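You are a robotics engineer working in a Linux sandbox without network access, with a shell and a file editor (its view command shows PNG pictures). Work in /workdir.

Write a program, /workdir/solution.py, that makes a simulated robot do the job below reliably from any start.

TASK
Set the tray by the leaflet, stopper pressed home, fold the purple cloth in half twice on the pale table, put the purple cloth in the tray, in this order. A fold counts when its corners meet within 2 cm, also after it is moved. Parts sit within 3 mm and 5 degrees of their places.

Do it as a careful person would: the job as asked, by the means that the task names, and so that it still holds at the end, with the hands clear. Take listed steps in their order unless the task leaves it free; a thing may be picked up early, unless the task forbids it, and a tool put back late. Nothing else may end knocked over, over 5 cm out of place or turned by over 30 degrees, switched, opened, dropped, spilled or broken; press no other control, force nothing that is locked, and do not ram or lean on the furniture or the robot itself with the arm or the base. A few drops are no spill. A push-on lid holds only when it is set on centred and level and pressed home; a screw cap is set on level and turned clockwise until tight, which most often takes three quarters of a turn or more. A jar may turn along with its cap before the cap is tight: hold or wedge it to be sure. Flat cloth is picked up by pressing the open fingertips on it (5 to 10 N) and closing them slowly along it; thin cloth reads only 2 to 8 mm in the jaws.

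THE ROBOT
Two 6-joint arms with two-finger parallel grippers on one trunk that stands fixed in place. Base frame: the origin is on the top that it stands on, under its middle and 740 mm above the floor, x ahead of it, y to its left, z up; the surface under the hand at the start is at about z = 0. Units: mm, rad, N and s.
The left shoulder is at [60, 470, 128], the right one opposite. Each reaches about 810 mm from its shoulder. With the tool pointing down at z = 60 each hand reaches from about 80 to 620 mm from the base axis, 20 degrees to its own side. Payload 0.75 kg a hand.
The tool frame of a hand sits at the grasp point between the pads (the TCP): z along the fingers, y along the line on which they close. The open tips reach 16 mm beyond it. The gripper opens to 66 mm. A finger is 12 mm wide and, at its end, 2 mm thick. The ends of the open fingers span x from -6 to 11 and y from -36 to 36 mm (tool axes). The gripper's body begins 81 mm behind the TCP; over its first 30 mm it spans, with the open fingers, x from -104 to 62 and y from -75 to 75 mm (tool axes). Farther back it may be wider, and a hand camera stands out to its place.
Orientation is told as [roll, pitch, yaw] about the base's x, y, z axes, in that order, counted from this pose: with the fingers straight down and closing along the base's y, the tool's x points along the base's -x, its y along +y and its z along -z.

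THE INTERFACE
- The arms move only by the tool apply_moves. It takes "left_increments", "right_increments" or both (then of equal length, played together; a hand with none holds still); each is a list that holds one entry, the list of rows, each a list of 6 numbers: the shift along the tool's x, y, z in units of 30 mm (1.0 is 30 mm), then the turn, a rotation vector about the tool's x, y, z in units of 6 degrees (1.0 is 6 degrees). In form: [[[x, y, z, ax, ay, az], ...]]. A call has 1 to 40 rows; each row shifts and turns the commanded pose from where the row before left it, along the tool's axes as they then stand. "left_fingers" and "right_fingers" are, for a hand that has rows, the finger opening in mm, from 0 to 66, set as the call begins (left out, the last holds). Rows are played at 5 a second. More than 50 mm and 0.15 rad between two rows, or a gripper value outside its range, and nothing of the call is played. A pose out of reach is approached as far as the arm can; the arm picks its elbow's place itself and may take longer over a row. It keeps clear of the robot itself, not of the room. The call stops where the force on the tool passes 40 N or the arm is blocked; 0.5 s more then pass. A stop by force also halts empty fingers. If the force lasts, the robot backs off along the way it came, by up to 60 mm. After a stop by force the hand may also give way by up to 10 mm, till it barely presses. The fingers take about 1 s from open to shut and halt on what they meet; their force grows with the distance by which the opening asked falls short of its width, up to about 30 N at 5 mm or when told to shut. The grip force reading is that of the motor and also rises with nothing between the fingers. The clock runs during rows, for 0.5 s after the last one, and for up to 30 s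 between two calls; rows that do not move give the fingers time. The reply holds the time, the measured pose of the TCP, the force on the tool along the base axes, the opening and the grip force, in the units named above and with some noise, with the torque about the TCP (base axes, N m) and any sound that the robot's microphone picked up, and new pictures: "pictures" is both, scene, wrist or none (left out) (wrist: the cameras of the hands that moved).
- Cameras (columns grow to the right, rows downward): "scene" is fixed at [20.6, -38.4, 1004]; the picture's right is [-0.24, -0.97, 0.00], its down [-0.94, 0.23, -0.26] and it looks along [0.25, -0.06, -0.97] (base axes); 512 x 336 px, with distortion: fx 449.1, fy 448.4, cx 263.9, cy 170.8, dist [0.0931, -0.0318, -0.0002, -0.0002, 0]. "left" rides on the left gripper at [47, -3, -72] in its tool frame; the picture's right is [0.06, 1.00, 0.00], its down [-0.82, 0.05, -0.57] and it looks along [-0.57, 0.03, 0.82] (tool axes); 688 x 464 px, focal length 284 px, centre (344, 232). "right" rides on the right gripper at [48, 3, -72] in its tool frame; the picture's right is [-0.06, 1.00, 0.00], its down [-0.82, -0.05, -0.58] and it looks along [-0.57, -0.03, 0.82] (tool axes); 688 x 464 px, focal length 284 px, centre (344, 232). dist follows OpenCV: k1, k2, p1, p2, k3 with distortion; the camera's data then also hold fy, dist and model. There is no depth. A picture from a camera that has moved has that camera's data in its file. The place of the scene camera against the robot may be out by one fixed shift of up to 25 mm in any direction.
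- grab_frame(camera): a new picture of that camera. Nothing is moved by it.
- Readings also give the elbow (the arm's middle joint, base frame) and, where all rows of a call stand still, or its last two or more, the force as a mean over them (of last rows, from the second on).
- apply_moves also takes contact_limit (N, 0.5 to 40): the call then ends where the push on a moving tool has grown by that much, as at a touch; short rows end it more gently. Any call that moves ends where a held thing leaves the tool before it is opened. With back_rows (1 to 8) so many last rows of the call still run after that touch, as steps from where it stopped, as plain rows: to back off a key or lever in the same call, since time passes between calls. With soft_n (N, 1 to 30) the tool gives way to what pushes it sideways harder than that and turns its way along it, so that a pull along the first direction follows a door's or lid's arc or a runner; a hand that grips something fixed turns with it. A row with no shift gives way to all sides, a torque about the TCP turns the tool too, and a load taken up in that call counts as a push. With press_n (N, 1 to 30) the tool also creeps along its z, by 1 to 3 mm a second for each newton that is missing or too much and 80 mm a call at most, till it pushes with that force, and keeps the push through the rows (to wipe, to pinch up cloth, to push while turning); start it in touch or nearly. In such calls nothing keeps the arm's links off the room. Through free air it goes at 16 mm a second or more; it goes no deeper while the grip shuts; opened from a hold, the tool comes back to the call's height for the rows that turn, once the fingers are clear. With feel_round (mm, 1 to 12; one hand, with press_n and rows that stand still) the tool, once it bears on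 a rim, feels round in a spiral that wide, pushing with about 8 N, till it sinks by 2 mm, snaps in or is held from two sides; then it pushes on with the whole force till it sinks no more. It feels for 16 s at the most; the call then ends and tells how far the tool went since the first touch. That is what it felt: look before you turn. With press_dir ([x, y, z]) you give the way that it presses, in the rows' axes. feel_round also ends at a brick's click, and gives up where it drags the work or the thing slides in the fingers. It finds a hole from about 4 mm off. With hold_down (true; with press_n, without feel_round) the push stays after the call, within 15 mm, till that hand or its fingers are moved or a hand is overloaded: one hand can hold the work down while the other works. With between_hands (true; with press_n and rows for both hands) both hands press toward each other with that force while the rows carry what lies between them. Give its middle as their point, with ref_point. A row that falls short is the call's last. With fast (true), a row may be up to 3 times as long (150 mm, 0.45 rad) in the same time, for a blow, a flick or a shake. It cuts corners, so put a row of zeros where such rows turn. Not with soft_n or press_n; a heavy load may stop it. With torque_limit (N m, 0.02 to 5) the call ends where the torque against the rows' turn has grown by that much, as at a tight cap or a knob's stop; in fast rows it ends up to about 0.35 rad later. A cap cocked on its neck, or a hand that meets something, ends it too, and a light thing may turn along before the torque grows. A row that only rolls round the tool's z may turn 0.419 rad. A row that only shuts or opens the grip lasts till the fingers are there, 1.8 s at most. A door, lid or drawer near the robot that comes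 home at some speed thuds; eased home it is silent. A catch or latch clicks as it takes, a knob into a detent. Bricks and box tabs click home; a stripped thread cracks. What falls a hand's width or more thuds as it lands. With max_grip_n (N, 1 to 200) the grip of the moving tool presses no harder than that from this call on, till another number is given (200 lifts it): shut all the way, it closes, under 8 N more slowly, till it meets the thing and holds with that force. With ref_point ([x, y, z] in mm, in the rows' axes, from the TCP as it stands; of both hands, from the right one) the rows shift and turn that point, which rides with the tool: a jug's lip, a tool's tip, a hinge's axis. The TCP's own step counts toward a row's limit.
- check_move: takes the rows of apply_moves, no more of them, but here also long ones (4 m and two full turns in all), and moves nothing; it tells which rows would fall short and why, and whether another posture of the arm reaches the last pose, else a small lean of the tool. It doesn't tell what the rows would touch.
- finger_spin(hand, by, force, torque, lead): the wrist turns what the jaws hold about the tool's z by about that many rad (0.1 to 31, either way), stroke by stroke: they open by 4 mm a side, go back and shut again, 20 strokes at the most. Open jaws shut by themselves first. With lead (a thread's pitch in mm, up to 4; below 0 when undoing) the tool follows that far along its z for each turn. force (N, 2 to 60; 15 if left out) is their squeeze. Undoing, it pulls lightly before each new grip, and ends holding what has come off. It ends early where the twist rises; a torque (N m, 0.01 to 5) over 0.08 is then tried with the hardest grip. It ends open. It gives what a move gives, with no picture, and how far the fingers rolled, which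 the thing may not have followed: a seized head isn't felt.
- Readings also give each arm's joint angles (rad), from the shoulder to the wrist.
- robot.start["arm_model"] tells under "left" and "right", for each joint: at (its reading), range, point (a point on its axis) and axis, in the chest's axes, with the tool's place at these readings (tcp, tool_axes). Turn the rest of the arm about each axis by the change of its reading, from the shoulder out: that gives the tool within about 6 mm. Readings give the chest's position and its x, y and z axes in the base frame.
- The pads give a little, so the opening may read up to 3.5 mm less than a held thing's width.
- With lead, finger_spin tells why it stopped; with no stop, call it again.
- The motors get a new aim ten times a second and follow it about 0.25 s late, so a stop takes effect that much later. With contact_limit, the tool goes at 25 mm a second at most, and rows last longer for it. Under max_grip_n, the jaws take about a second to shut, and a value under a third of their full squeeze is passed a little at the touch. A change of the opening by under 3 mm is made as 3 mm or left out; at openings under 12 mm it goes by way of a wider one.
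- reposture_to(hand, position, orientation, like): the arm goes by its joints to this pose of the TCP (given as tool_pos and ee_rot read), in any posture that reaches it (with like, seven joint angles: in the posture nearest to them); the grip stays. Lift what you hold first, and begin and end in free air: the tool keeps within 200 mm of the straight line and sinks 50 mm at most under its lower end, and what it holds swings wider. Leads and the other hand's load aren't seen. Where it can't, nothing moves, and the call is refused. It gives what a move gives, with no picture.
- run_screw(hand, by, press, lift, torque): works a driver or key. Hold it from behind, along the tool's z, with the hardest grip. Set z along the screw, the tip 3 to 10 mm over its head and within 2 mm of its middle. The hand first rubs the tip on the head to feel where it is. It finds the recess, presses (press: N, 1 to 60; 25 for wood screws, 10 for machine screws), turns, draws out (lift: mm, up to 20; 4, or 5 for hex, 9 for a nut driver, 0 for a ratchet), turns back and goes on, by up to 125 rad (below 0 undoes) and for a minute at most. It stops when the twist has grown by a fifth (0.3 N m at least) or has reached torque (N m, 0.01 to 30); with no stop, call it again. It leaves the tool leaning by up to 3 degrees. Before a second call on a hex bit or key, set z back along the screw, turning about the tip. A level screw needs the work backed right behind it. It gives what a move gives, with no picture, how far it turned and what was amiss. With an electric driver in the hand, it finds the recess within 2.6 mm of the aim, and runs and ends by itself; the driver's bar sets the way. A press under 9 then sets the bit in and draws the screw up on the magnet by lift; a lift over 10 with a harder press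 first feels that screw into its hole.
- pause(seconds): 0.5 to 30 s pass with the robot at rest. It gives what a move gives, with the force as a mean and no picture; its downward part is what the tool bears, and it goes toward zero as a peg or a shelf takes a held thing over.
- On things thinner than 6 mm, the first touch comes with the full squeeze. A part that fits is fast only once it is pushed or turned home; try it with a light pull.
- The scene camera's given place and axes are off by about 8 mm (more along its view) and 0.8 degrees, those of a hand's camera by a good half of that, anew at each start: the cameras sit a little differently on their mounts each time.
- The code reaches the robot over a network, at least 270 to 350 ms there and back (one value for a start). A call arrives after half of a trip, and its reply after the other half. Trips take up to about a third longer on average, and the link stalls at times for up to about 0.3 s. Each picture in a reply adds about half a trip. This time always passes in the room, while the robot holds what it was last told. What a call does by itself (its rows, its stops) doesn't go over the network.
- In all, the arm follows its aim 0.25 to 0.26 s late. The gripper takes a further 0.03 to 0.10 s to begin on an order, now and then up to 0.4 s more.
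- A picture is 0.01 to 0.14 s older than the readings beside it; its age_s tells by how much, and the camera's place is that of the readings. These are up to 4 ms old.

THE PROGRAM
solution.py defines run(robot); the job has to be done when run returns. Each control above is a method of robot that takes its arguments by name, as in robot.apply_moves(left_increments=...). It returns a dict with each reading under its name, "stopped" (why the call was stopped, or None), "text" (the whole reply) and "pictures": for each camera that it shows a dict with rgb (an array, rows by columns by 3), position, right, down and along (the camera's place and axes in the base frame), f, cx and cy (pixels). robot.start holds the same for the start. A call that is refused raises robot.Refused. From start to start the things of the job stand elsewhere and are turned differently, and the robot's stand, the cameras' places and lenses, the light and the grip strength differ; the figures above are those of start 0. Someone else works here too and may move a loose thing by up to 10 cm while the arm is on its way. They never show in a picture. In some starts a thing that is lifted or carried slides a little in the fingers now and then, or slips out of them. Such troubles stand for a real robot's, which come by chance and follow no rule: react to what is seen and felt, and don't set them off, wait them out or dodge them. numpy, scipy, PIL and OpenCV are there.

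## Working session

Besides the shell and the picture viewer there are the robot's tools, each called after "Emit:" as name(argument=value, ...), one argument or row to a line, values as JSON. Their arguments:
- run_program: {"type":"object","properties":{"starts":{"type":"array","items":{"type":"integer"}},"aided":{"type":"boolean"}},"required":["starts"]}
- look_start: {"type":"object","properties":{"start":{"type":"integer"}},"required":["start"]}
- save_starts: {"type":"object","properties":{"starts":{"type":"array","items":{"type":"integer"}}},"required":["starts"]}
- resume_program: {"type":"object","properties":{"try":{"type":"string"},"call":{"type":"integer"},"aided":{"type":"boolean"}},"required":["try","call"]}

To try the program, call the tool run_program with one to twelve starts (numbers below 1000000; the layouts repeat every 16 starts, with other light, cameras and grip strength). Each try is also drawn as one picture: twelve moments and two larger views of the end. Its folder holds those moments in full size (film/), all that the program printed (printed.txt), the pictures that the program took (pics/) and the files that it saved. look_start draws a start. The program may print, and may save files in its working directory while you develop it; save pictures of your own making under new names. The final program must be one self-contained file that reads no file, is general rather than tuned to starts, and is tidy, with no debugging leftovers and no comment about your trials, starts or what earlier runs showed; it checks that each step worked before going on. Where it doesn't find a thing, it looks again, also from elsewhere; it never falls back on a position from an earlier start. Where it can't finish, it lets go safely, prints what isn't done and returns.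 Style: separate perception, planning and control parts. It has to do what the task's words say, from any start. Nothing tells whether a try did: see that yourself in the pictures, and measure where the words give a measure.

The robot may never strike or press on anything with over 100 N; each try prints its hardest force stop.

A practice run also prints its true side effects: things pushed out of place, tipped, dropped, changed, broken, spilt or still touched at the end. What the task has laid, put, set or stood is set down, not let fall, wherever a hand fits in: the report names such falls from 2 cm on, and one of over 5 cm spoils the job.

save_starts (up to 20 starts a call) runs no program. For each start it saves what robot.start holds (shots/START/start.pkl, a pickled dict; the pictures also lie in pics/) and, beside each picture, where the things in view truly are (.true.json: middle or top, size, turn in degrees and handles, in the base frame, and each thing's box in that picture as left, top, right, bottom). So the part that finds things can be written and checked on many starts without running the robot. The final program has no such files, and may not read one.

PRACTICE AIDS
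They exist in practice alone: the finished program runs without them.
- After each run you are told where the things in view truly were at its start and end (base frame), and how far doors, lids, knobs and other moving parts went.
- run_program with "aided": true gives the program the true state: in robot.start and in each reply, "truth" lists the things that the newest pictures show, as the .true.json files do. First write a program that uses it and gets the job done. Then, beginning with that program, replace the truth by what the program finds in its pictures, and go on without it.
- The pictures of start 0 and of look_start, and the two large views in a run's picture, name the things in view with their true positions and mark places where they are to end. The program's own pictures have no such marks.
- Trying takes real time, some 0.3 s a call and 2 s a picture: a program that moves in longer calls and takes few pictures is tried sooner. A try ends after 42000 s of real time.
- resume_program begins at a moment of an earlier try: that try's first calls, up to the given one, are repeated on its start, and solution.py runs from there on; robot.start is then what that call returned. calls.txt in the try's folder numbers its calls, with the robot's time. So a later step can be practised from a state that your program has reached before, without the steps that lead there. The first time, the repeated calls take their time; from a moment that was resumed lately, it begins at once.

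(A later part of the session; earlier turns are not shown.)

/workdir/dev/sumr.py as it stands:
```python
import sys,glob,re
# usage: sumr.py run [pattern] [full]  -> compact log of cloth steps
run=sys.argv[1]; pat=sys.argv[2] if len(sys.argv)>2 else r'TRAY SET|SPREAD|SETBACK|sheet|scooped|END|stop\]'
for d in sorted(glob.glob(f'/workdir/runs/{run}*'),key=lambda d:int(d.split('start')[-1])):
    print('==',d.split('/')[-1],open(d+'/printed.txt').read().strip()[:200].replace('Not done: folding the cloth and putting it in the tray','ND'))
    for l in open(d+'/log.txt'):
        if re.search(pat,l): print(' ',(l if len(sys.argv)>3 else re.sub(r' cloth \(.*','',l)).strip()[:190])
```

Emit:
run_program(
  starts=[16,18,24,27,28,19],
  aided=true,
)

```text
start 16: the program ran to its end; ended at 1081 s after 385 calls; force stops 0; side effects: none; picture: runs/041_start16/film.png
truly, at the start (base frame, mm): compress tray middle [321.0, -365.0, 11.0], turned -94.0 degrees; teal flask middle [435.0, 15.0, 36.0], turned 173.0 degrees; dipping bowl middle [394.0, 180.0, 25.0], turned 92.0 degrees; cork stopper middle [317.0, 234.0, 21.0], turned -66.0 degrees; purple cloth middle [379.0, -24.0, 21.0], its own corners [[407.0, 13.0, 3.0], [388.0, -100.0, 1.0], [336.0, 37.0, 21.0], [369.0, 98.0, 2.0]], 22% lying open; pale table top [335.0, -60.0, 0.0], turned -90.0 degrees; tray top [324.0, -320.0, 8.0], turned -94.0 degrees; small board middle [308.0, 230.0, 10.0], turned -66.0 degrees; leaflet middle [593.0, -53.0, 133.0], turned -95.0 degrees; yellow t-shirt middle [323.0, 445.0, 35.0], its own corners (two of the hem, then the upper outer ends) [[262.0, 443.0, 2.0], [320.0, 448.0, 1.0], [357.0, 352.0, 1.0], [280.0, 516.0, 1.0]], the middle of its top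 edge [407.0, 431.0, 2.0], 19% lying open
truly, at the end (base frame, mm): compress tray middle [321.0, -366.0, 11.0], turned -94.0 degrees; teal flask middle [366.0, -472.0, 44.0], turned 128.0 degrees; dipping bowl middle [269.0, -464.0, 29.0], turned 3.0 degrees; cork stopper middle [366.0, -472.0, 81.0], turned -165.0 degrees; purple cloth middle [261.0, 95.0, 13.0], its own corners [[290.0, -88.0, 3.0], [235.0, 99.0, 4.0], [229.0, 282.0, 1.0], [241.0, 76.0, 1.0]], 35% lying open; pale table top [335.0, -60.0, 0.0], turned -90.0 degrees; tray top [324.0, -321.0, 8.0], turned -94.0 degrees; yellow t-shirt middle [323.0, 445.0, 35.0], its own corners (two of the hem, then the upper outer ends) [[262.0, 443.0, 2.0], [320.0, 448.0, 1.0], [357.0, 352.0, 1.0], [280.0, 516.0, 1.0]], the middle of its top edge [407.0, 431.0, 2.0], 19% lying open; small board middle [307.0, 231.0, 10.0], turned -66.0 degrees
Not done: folding the cloth and putting it in the tray (the cloth is not folded twice and in the tray).

start 18: the program ran to its end; ended at 928 s after 330 calls; force stops 0; side effects: compress cloth is still touched; picture: runs/041_start18/film.png
truly, at the start (base frame, mm): compress tray middle [313.0, -362.0, 11.0], turned -87.0 degrees; teal flask middle [424.0, -4.0, 36.0], turned 23.0 degrees; dipping bowl middle [205.0, 243.0, 29.0], turned -119.0 degrees; cork stopper middle [318.0, 243.0, 21.0], turned -94.0 degrees; purple cloth middle [326.0, -6.0, 20.0], its own corners [[344.0, 39.0, 3.0], [346.0, -89.0, 1.0], [331.0, 1.0, 36.0], [296.0, 84.0, 1.0]], 26% lying open; pale table top [335.0, -60.0, 0.0], turned -90.0 degrees; tray top [311.0, -317.0, 8.0], turned -87.0 degrees; small board middle [308.0, 243.0, 10.0], turned -94.0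 degrees; leaflet middle [615.0, -70.0, 133.0], turned -93.0 degrees; yellow t-shirt middle [324.0, 445.0, 35.0], its own corners (two of the hem, then the upper outer ends) [[263.0, 443.0, 2.0], [320.0, 448.0, 1.0], [357.0, 352.0, 1.0], [280.0, 516.0, 1.0]], the middle of its top edge [407.0, 431.0, 2.0], 19% lying open
truly, at the end (base frame, mm): compress tray middle [314.0, -361.0, 11.0], turned -87.0 degrees; teal flask middle [372.0, -461.0, 44.0], turned 23.0 degrees; dipping bowl middle [274.0, -465.0, 29.0], turned 157.0 degrees; cork stopper middle [372.0, -461.0, 81.0], turned 164.0 degrees; purple cloth middle [351.0, -346.0, 55.0], its own corners [[273.0, -302.0, 11.0], [282.0, -434.0, 223.0], [219.0, -314.0, 9.0], [485.0, -217.0, 3.0]], 39% lying open; pale table top [335.0, -60.0, 0.0], turned -90.0 degrees; tray top [312.0, -316.0, 8.0], turned -87.0 degrees; yellow t-shirt middle [324.0, 445.0, 35.0], its own corners (two of the hem, then the upper outer ends) [[263.0, 443.0, 2.0], [320.0, 448.0, 1.0], [357.0, 352.0, 1.0], [280.0, 516.0, 1.0]], the middle of its top edge [407.0, 431.0, 2.0], 19% lying open; small board middle [307.0, 244.0, 10.0], turned -93.0 degrees
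Not done: folding the cloth and putting it in the tray (the cloth is not folded twice and in the tray).

start 24: the program ran to its end; ended at 890 s after 323 calls; force stops 0; side effects: compress cloth is still touched; picture: runs/041_start24/film.png
truly, at the start (base frame, mm): compress tray middle [332.0, -377.0, 11.0], turned -99.0 degrees; teal flask middle [454.0, -149.0, 36.0], turned -117.0 degrees; dipping bowl middle [176.0, 245.0, 21.0], turned 144.0 degrees; cork stopper middle [359.0, 259.0, 21.0], turned -89.0 degrees; purple cloth middle [405.0, -44.0, 20.0], its own corners [[431.0, 1.0, 3.0], [444.0, -118.0, 1.0], [374.0, 3.0, 26.0], [368.0, 70.0, 3.0]], 24% lying open; pale table top [335.0, -60.0, 0.0], turned -90.0 degrees; tray top [339.0, -332.0, 8.0], turned -99.0 degrees; small board middle [349.0, 259.0, 10.0], turned -89.0 degrees; leaflet middle [614.0, -38.0, 133.0], turned -94.0 degrees
truly, at the end (base frame, mm): compress tray middle [332.0, -377.0, 11.0], turned -99.0 degrees; teal flask middle [368.0, -486.0, 44.0], turned 167.0 degrees; dipping bowl middle [272.0, -470.0, 29.0], turned 54.0 degrees; cork stopper middle [368.0, -486.0, 81.0], turned 150.0 degrees; purple cloth middle [326.0, -350.0, 68.0], its own corners [[351.0, -361.0, 27.0], [358.0, -187.0, 1.0], [350.0, -356.0, 21.0], [283.0, -432.0, 218.0]], 39% lying open; pale table top [335.0, -60.0, 0.0], turned -90.0 degrees; tray top [339.0, -332.0, 8.0], turned -99.0 degrees; yellow t-shirt middle [323.0, 445.0, 35.0], its own corners (two of the hem, then the upper outer ends) [[262.0, 443.0, 2.0], [320.0, 448.0, 1.0], [357.0, 352.0, 1.0], [280.0, 516.0, 1.0]], the middle of its top edge [407.0, 431.0, 2.0], 19% lying open; small board middle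 [346.0, 260.0, 10.0], turned -89.0 degrees
Not done: folding the cloth and putting it in the tray (the cloth is not folded twice and in the tray).

start 27: the program ran to its end; ended at 591 s after 228 calls; force stops 0; side effects: none; picture: runs/041_start27/film.png
truly, at the start (base frame, mm): compress tray middle [328.0, -339.0, 11.0], turned -98.0 degrees; teal flask middle [430.0, 79.0, 36.0], turned -140.0 degrees; dipping bowl middle [225.0, 318.0, 29.0], turned -139.0 degrees; cork stopper middle [319.0, 284.0, 21.0], turned -85.0 degrees; purple cloth middle [321.0, 78.0, 18.0], its own corners [[363.0, 110.0, 1.0], [337.0, -11.0, 1.0], [326.0, 122.0, 30.0], [320.0, 204.0, 3.0]], 24% lying open; pale table top [335.0, -10.0, 0.0], turned -90.0 degrees; tray top [334.0, -294.0, 8.0], turned -98.0 degrees; small board middle [309.0, 283.0, 10.0], turned -85.0 degrees; leaflet middle [611.0, -12.0, 133.0], turned -89.0 degrees; yellow t-shirt middle [324.0, 495.0, 35.0], its own corners (two of the hem, then the upper outer ends) [[263.0, 493.0, 2.0], [320.0, 498.0, 1.0], [357.0, 402.0, 1.0], [280.0, 566.0, 1.0]], the middle of its top edge [407.0, 481.0, 2.0], 19% lying open
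truly, at the end (base frame, mm): compress tray middle [328.0, -339.0, 11.0], turned -98.0 degrees; teal flask middle [366.0, -447.0, 44.0], turned -169.0 degrees; dipping bowl middle [269.0, -434.0, 29.0], turned 132.0 degrees; cork stopper middle [366.0, -447.0, 81.0], turned 167.0 degrees; purple cloth middle [264.0, 11.0, 2.0], its own corners [[406.0, -80.0, 1.0], [162.0, -121.0, 1.0], [114.0, 144.0, 10.0], [405.0, 152.0, 9.0]], 86% lying open; pale table top [335.0, -10.0, 0.0], turned -90.0 degrees; tray top [334.0, -294.0, 8.0], turned -98.0 degrees; yellow t-shirt middle [324.0, 495.0, 35.0], its own corners (two of the hem, then the upper outer ends) [[263.0, 493.0, 2.0], [320.0, 498.0, 1.0], [357.0, 402.0, 1.0], [280.0, 566.0, 1.0]], the middle of its top edge [407.0, 481.0, 2.0], 19% lying open; small board middle [309.0, 283.0, 10.0], turned -85.0 degrees
Not done: folding the cloth and putting it in the tray (the cloth is not folded twice and in the tray).

start 28: the program ran to its end; ended at 697 s after 284 calls; force stops 0; side effects: none; picture: runs/041_start28/film.png
truly, at the start (base frame, mm): compress tray middle [351.0, -408.0, 11.0], turned -72.0 degrees; teal flask middle [387.0, 21.0, 36.0], turned 102.0 degrees; dipping bowl middle [246.0, 214.0, 29.0], turned 7.0 degrees; cork stopper middle [317.0, 187.0, 21.0], turned -79.0 degrees; purple cloth middle [371.0, -74.0, 19.0], its own corners [[392.0, -30.0, 1.0], [415.0, -149.0, 1.0], [367.0, -34.0, 39.0], [349.0, 47.0, 1.0]], 24% lying open; pale table top [335.0, -110.0, 0.0], turned -90.0 degrees; tray top [337.0, -365.0, 8.0], turned -72.0 degrees; small board middle [307.0, 185.0, 10.0], turned -79.0 degrees; leaflet middle [624.0, -122.0, 133.0], turned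 -88.0 degrees; yellow t-shirt middle [324.0, 395.0, 35.0], its own corners (two of the hem, then the upper outer ends) [[263.0, 393.0, 2.0], [320.0, 398.0, 1.0], [357.0, 302.0, 1.0], [280.0, 466.0, 1.0]], the middle of its top edge [407.0, 381.0, 2.0], 19% lying open
truly, at the end (base frame, mm): compress tray middle [355.0, -407.0, 11.0], turned -71.0 degrees; teal flask middle [438.0, -487.0, 44.0], turned 44.0 degrees; dipping bowl middle [345.0, -519.0, 29.0], turned -89.0 degrees; cork stopper middle [438.0, -487.0, 81.0], turned -167.0 degrees; purple cloth middle [278.0, -65.0, 3.0], its own corners [[361.0, 80.0, 1.0], [422.0, -201.0, 4.0], [148.0, -211.0, 1.0], [133.0, 60.0, 1.0]], 88% lying open; pale table top [335.0, -110.0, 0.0], turned -90.0 degrees; tray top [340.0, -365.0, 8.0], turned -71.0 degrees; yellow t-shirt middle [324.0, 395.0, 35.0], its own corners (two of the hem, then the upper outer ends) [[263.0, 393.0, 2.0], [320.0, 398.0, 1.0], [357.0, 302.0, 1.0], [280.0, 466.0, 1.0]], the middle of its top edge [407.0, 381.0, 2.0], 19% lying open; small board middle [307.0, 186.0, 10.0], turned -78.0 degrees; leaflet middle [624.0, -122.0, 133.0], turned -88.0 degrees
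Not done: folding the cloth and putting it in the tray (the cloth is not folded twice and in the tray).

start 19: the program ran to its end; ended at 2615 s after 625 calls; force stops 0; side effects: none; picture: runs/041_start19/film.png
truly, at the start (base frame, mm): compress tray middle [347.0, -368.0, 11.0], turned -87.0 degrees; teal flask middle [365.0, 183.0, 44.0], turned 147.0 degrees; dipping bowl middle [443.0, 32.0, 21.0], turned 80.0 degrees; cork stopper middle [338.0, 238.0, 21.0], turned -93.0 degrees; purple cloth middle [350.0, 4.0, 19.0], its own corners [[378.0, 50.0, 1.0], [365.0, -74.0, 1.0], [311.0, 62.0, 22.0], [327.0, 128.0, 2.0]], 23% lying open; pale table top [335.0, -60.0, 0.0], turned -90.0 degrees; tray top [344.0, -323.0, 8.0], turned -87.0 degrees; small board middle [328.0, 239.0, 10.0], turned -93.0 degrees; leaflet middle [616.0, -51.0, 133.0], turned -92.0 degrees; yellow t-shirt middle [323.0, 445.0, 35.0], its own corners (two of the hem, then the upper outer ends) [[262.0, 443.0, 2.0], [320.0, 448.0, 1.0], [357.0, 352.0, 1.0], [280.0, 516.0, 1.0]], the middle of its top edge [407.0, 431.0, 2.0], 19% lying open
truly, at the end (base frame, mm): compress tray middle [347.0, -368.0, 11.0], turned -87.0 degrees; teal flask middle [404.0, -466.0, 44.0], turned 44.0 degrees; dipping bowl middle [443.0, 32.0, 21.0], turned 80.0 degrees; cork stopper middle [141.0, 113.0, 11.0], turned 126.0 degrees; purple cloth middle [262.0, 8.0, 26.0], its own corners [[254.0, 50.0, 1.0], [237.0, -78.0, 1.0], [282.0, 79.0, 17.0], [259.0, 37.0, 5.0]], 16% lying open; pale table top [335.0, -60.0, 0.0], turned -90.0 degrees; tray top [344.0, -323.0, 8.0], turned -87.0 degrees; yellow t-shirt middle [323.0, 445.0, 35.0], its own corners (two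 of the hem, then the upper outer ends) [[262.0, 443.0, 2.0], [320.0, 448.0, 1.0], [357.0, 352.0, 1.0], [280.0, 516.0, 1.0]], the middle of its top edge [407.0, 431.0, 2.0], 19% lying open; small board middle [328.0, 239.0, 10.0], turned -93.0 degrees
Not done: setting the tray and folding the cloth and putting it in the tray (the stopper is not in its place).
```

```bash
cd /workdir; python3 dev/sumr.py 041 'TRAY SET|SPREAD|SETBACK|sheet|scooped|stop\]| line | pair |changed'
```

```text
== 041_start16 ND (the cloth is not folded twice and in the tray).
  166 t=398 TRAY SET [275 -35]
  176 t=433 SPREAD 0 right [343 -84] True 14
  190 t=478 line right 216 False
  204 t=517 line left 343 False
  218 t=561 line right 338 True
  232 t=603 line left 354 True
  236 t=624 line left 348 True
  250 t=667 line right 366 False
  264 t=709 line left 362 True
  264 t=709 SETBACK no two corners of the cloth can be found
  281 t=765 SPREAD 1 left [244 74] True 15
  293 t=804 line left 255 True
  306 t=846 line right 288 False
  320 t=887 line left 294 False
  332 t=928 line right 289 False
  346 t=969 line left 329 False
  358 t=1006 line right 326 False
  370 t=1045 line left 373 False
  381 t=1071 SETBACK no two corners of the cloth can be found
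== 041_start18 ND (the cloth is not folded twice and in the tray).
  147 t=337 TRAY SET [275 -5.0]
  157 t=374 SPREAD 0 right [291 -88] True 18
  167 t=417 line right 217 True
  182 t=461 line left 269 True
  196 t=504 line right 393 True
  210 t=547 pair 277
  225 t=590 sheet 0 [267 -3.1] [-8.0 -5.0] -1.58 0.64 [4.0 18.6 6.7 12.6] [11.3 10.0 4.4 3.1] TRUE pairs 252 273 max 400
  225 t=590 SPREAD 1 left [153 144] True 14
  235 t=630 line left 340 True
  249 t=669 line right 344 True
  262 t=711 line left 372 False
  276 t=754 line right 355 True
  280 t=777 line right 358 True
  295 t=817 line left 374 False
  307 t=858 line right 379 True
  326 t=914 pair 216
  326 t=914 SETBACK no two corners of the cloth can be found
== 041_start19 Not done: setting the tray and folding the cloth and putting it in the tray (the stopper is not in its place).
  110 t=264 SETBACK the stopper cannot be taken
  121 t=323 SETBACK the stopper cannot be taken
  132 t=379 SETBACK the stopper cannot be taken
  143 t=433 SETBACK the stopper cannot be taken
  171 t=564 SETBACK the stopper cannot be taken
  199 t=690 SETBACK the stopper cannot be taken
  227 t=812 SETBACK the stopper cannot be taken
  238 t=864 SETBACK the stopper cannot be taken
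  319 t=1203 SETBACK the stopper cannot be taken
  330 t=1259 SETBACK the stopper cannot be taken
  341 t=1318 SETBACK the stopper cannot be taken
  352 t=1376 SETBACK the stopper cannot be taken
  380 t=1501 SETBACK the stopper cannot be taken
  391 t=1555 SETBACK the stopper cannot be taken
  419 t=1682 SETBACK the stopper cannot be taken
  447 t=1807 SETBACK the stopper cannot be taken
  475 t=1932 SETBACK the stopper cannot be taken
  523 t=2138 SETBACK the stopper cannot be taken
  534 t=2193 SETBACK the stopper cannot be taken
  545 t=2247 SETBACK the stopper cannot be taken
  556 t=2301 SETBACK the stopper cannot be taken
  567 t=2354 SETBACK the stopper cannot be taken
  595 t=2478 SETBACK the stopper cannot be taken
== 041_start24 ND (the cloth is not folded twice and in the tray).
  148 t=333 TRAY SET [275 0.0]
  158 t=370 SPREAD 0 left [374 69] True 16
  168 t=409 line left 362 True
  172 t=431 line left 376 True
  187 t=475 pair 251
  201 t=517 sheet 0 [268 4.4] [1.0 4.5] 1.29 0.923 [0.8 6.1 4.3 2.7] [2.3 2.1 3.0 3.6] TRUE pairs 285 286 max 409
  204 t=530 changed 0
  228 t=585 sheet 1 [284 35] [11.0 14.5] 2.72 0.672 [14.2 4.6 9.9 1.6] [13.8 9.3 2.6 2.8] TRUE pairs 26 47 max 310
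  228 t=585 SPREAD 1 right [148 -48] True 12
  238 t=624 line right 300 True
  253 t=669 line left 298 False
  267 t=712 line right 300 True
  279 t=751 line left 310 False
  292 t=792 line right 363 True
  296 t=814 line right 374 True
  310 t=857 line left 395 False
  321 t=884 SETBACK no two corners of the cloth can be found
== 041_start27 ND (the cloth is not folded twice and in the tray).
  140 t=312 TRAY SET [275 10.0]
  150 t=347 SPREAD 0 left [329 195] True 17
  160 t=390 line left 370 True
  174 t=432 pair 255
  189 t=468 sheet 0 [274 15.9] [0.5 -0.5] 1.15 0.725 [2.7 20.6 2.7 3.6] [7.6 21.6 2.7 3.1] TRUE pairs 272 278 max 408
  189 t=468 SPREAD 1 right [414 -127] True 12
  201 t=504 line right 379 True
  212 t=541 pair 254
  226 t=582 sheet 0 [273 17.5] [-5.5 -28.0] 1.15 0.73 [5.4 6.4 8.6 2.4] [2.8 4.8 13.3 2.2] TRUE pairs 232 247 max 368
== 041_start28 ND (the cloth is not folded twice and in the tray).
  157 t=330 TRAY SET [275 -65]
  167 t=366 SPREAD 0 left [345 40] True 18
  197 t=440 line left 367 True
  210 t=480 pair 241
  226 t=524 sheet 0 [237 -49] [-3.5 1.5] 0.143 0.579 [9.4 31 26.2 1.4] [2.9 34 9.3 5.4] TRUE pairs 217 236 max 369
  226 t=524 SPREAD 1 right [376 -195] True 13
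  237 t=565 line right 340 True
  251 t=606 line left 377 True
  266 t=644 pair 246
  282 t=688 sheet 0 [272 -67] [-13.5 -5.0] 0.859 0.673 [21.8 12.8 4.5 1.7] [2.5 8.5 2.8 19.7] TRUE pairs 229 271 max 389
```

```bash
cd /workdir && cat > dev/ta.py <<'E'
import sys,glob,cv2,numpy as np,re
# usage: ta.py run starts cols scale [regex]: all T pictures in order
run,starts,cols,sc=sys.argv[1],sys.argv[2].split(','),int(sys.argv[3]),float(sys.argv[4]); pat=sys.argv[5] if len(sys.argv)>5 else '_T'
ims=[]
for s in starts:
    for f in sorted(glob.glob(f'runs/{run}_start{s}/d*.png')):
        if not re.search(pat,f.split('/')[-1]): continue
        im=cv2.imread(f)
        if im.shape[:2]==(520,750): im=im[30:490,50:650]
        im=cv2.resize(im,(int(600*sc),int(460*sc)),interpolation=cv2.INTER_AREA); cv2.putText(im,f"{s} {f.split('/')[-1][1:-4]}",(2,im.shape[0]-5),0,.45,(0,255,0),1); ims.append(im)
ims+=[0*ims[0]]*(-len(ims)%cols)
cv2.imwrite('v/a.png',np.vstack([np.hstack(ims[i:i+cols]) for i in range(0,len(ims),cols)]))
E
python3 dev/ta.py 041 27,28 5 .5; python3 dev/sumr.py 041_start2[78] 'pinch|hung| line | pair |overview' full | cut -c1-150
```

```text
== 041_start27 ND (the cloth is not folded twice and in the tray).
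  157 t=373 pinch (left) 40 (([0.8 -1.0 2.1] 17.1)) 8 (2.3) (2)
  160 t=390 line left 370 True cloth (265 164 1) (211 -33 1) (241 163 1) (236 328 21) open 0.44 top 63
  169 t=413 pinch (right) 40 (([0.1 1.5 2.8] 6.6)) 7.8 (2.3) (2.3)
  170 t=417 hung cloth (264 -21 91) (253 -168 239) (247 26 56) (272 188 239) open 0.23 top 284
  174 t=432 pair 255 cloth (240 -11 1) (366 -182 1) (178 41 3) (399 190 2) open 0.57 top 41
  181 t=444 pinch (right) 40 (([-0.2 1.8 2.8] 9)) 3.6 (2) (2)
  182 t=449 hung cloth (242 148 63) (247 -127 68) (251 -133 320) (250 139 281) open 0.13 top 323
  189 t=468 overview cloth (407 168 8) (412 -124 1) (125 -127 9) (136 151 3) open 0.93 top 13
  198 t=487 pinch (right) 40 (([0.2 1.1 2.6] 9.7)) 3.6 (1.7) (1.7)
  201 t=504 line right 379 True cloth (247 -136 3) (234 -306 31) (268 -76 1) (226 71 5) open 0.49 top 64
  207 t=523 pinch (left) 40 (([0.8 -0.8 2.0] 12.3)) 8 (2.3) (2.3)
  208 t=527 hung cloth (274 47 87) (275 -160 240) (271 -2 46) (250 202 241) open 0.21 top 277
  212 t=541 pair 254 cloth (232 47 1) (405 -161 2) (181 -12 7) (373 211 4) open 0.54 top 39
  218 t=557 pinch (left) 40 (([0.1 -0.8 1.9] 12.8)) 8 (2.3) (2.3)
  219 t=563 hung cloth (227 -100 71) (261 -105 276) (249 150 333) (286 136 50) open 0.12 top 333
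  226 t=582 overview cloth (406 -80 1) (162 -121 1) (114 144 10) (405 152 9) open 0.86 top 20
== 041_start28 ND (the cloth is not folded twice and in the tray).
  176 t=390 pinch (left) 40 (([1.0 -0.3 8.8] 1.7)) 3.9 (0) (0)
  184 t=407 pinch (left) 44 (([3.1 -5.2 8.6] 2.9)) 7.9 (1.9) (0)
  194 t=424 pinch (left) 50 (([1.0 -2.4 2.0] 11.2)) 4.5 (1.6) (1.6)
  197 t=440 line left 367 True cloth (244 66 1) (236 -107 1) (220 106 1) (240 262 67) open 0.41 top 67
  205 t=462 pinch (right) 40 (([-1.0 -2.1 1.7] 7)) 8.1 (2.2) (2.2)
  206 t=466 hung cloth (276 -91 89) (262 -245 241) (272 -55 52) (284 118 281) open 0.22 top 282
  210 t=480 pair 241 cloth (250 -86 1) (377 -240 1) (208 -43 1) (417 118 44) open 0.52 top 44
  218 t=499 pinch (right) 40 (([0.1 -0.2 1.6] 11.3)) 8.1 (2.7) (2.4)
  219 t=505 hung cloth (222 65 39) (271 -206 46) (263 -195 325) (257 75 320) open 0.14 top 326
  226 t=524 overview cloth (344 101 1) (360 -190 1) (124 -184 1) (127 96 1) open 0.86 top 14
  234 t=547 pinch (right) 40 (([0.3 0.4 1.8] 11.6)) 8.1 (3) (1.6)
  237 t=565 line right 340 True cloth (276 -154 5) (253 -389 20) (206 -156 1) (286 -42 3) open 0.37 top 63
  248 t=590 pinch (left) 40 (([-2.2 -2.7 2.4] 11.2)) 8.1 (2.4) (2.4)
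  251 t=606 line left 377 True cloth (260 93 4) (267 -116 2) (229 86 5) (243 256 72) open 0.56 top 72
  261 t=626 pinch (right) 40 (([0.8 2.4 1.9] 9.5)) 4.1 (9.7) (9.5)
  262 t=630 hung cloth (274 -103 100) (287 -244 229) (285 -73 67) (279 106 284) open 0.2 top 284
  266 t=644 pair 246 cloth (261 -95 1) (397 -234 1) (201 -48 1) (407 110 46) open 0.53 top 46
  274 t=662 pinch (right) 40 (([0.4 0.6 1.8] 9.8)) 8 (2.4) (2.4)
  275 t=668 hung cloth (263 53 51) (305 -213 83) (265 -203 302) (256 69 314) open 0.14 top 323
  282 t=688 overview cloth (361 80 1) (422 -201 4) (148 -211 1) (133 60 1) open 0.88 top 16
```

View /workdir/v/a.png

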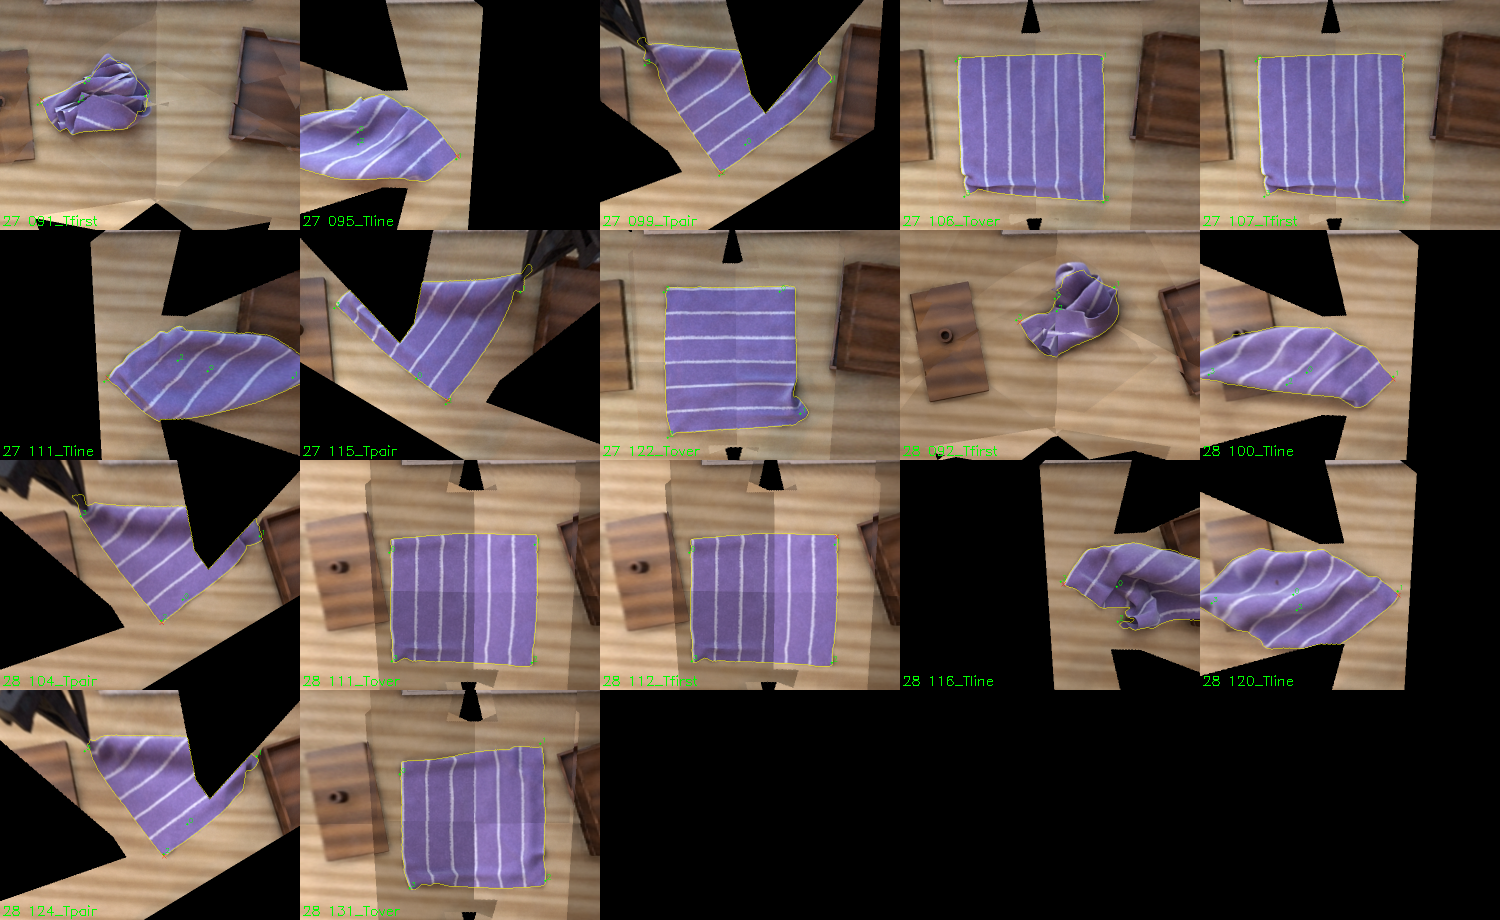

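```bash
cd /workdir && python3 dev/ta.py 041 16,24 6 .42;  python3 dev/sumr.py 041_start16 'pinch| line ' full | cut -c1-130 | head -18
```

```text
== 041_start16 ND (the cloth is not folded twice and in the tray).
  17 t=66 pinch (right) 40 (([1.0 2.0 4.2] 13)) 7.9 (6.6) (2.1)
  187 t=458 pinch (right) 40 (([1.7 0.8 1.9] 10.1)) 4.2 (6) (2.5)
  190 t=478 line right 216 False cloth (273 -296 30) (225 -202 20) (155 -208 1) (267 -165 1) open 0.2 top 108
  201 t=501 pinch (left) 40 (([1.3 -4.3 3.8] 11.7)) 3.9 (2.1) (2.1)
  204 t=517 line left 343 False cloth (248 66 1) (193 -12 5) (248 180 9) (257 274 30) open 0.38 top 73
  215 t=544 pinch (right) 40 (([0.7 0.3 1.5] 9.8)) 8 (2.9) (2.2)
  218 t=561 line right 338 True cloth (205 -222 12) (259 -343 19) (283 -116 1) (252 -18 7) open 0.39 top 64
  229 t=586 pinch (left) 40 (([-0.3 -1.0 1.3] 9.2)) 8.1 (2.1) (2.1)
  232 t=603 line left 354 True cloth (254 74 1) (258 -46 1) (247 103 3) (245 289 65) open 0.52 top 65
  236 t=624 line left 348 True cloth (252 58 8) (247 -29 1) (224 69 1) (247 287 65) open 0.42 top 65
  247 t=650 pinch (right) 40 (([0.5 0.5 1.8] 10)) 8 (3.6) (2.5)
  250 t=667 line right 366 False cloth (231 -190 4) (241 -319 22) (256 -176 1) (222 8 3) open 0.48 top 61
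  261 t=693 pinch (left) 40 (([-0.3 -1.8 1.6] 6.8)) 8.1 (2.7) (1.8)
  264 t=709 line left 362 True cloth (238 87 1) (218 -40 1) (209 61 1) (246 288 71) open 0.45 top 71
  290 t=788 pinch (left) 40 (([0.7 -1.4 2.7] 9.4)) 3.7 (2.5) (2.4)
  293 t=804 line left 255 True cloth (318 89 1) (271 33 1) (230 230 48) (254 257 21) open 0.27 top 76
  303 t=829 pinch (right) 40 (([0.6 -0.3 2.0] 11.6)) 8.1 (2.7) (2.5)
```

View /workdir/v/a.png

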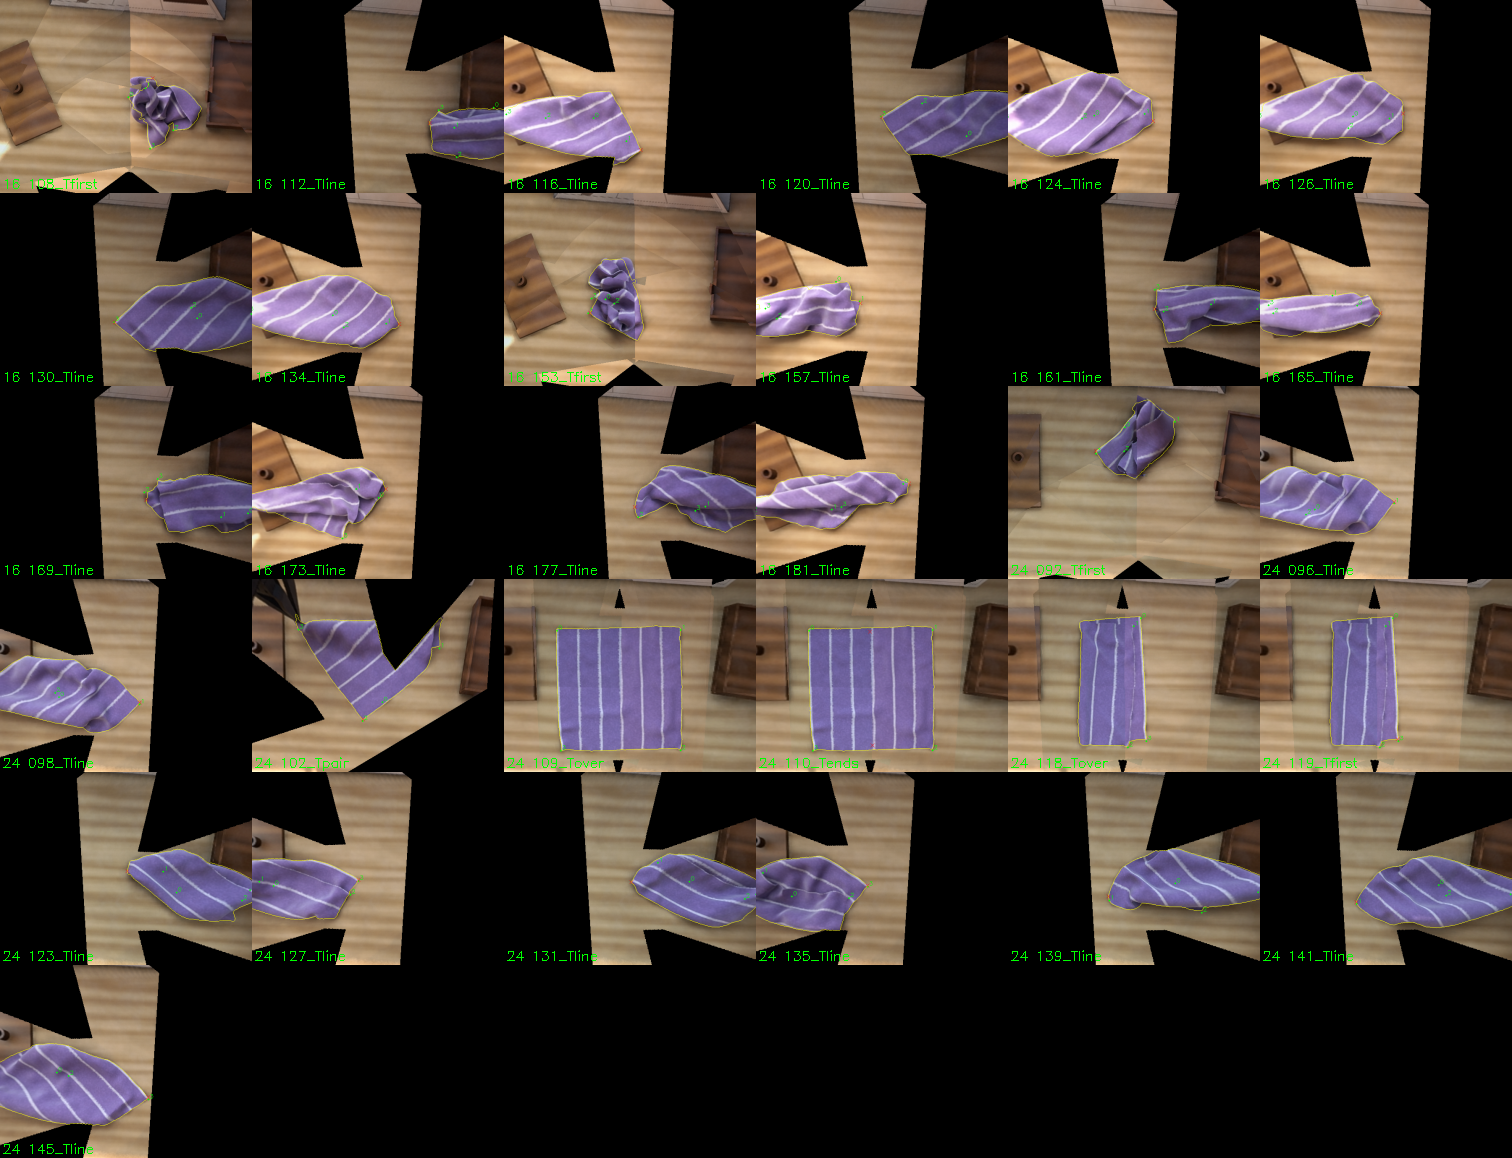

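```bash
cd /workdir && ls && wc -l src/*
```

```text
__pycache__
build.sh
dev
kin0.py
last.sh
mont.py
pics
runs
shots
solution.py
src
start0
v
   176 src/10_geometry.py
   288 src/20_calibration.py
   368 src/25_parts_seeing.py
   176 src/30_cloth_seeing.py
   253 src/40_planning.py
   169 src/45_cloth_planning.py
   218 src/60_control.py
   129 src/65_crew.py
   298 src/70_tray_work.py
   388 src/75_cloth_work.py
    74 src/85_dev.py
    14 src/86_common.py
    39 src/90_main.py
  2590 total
```

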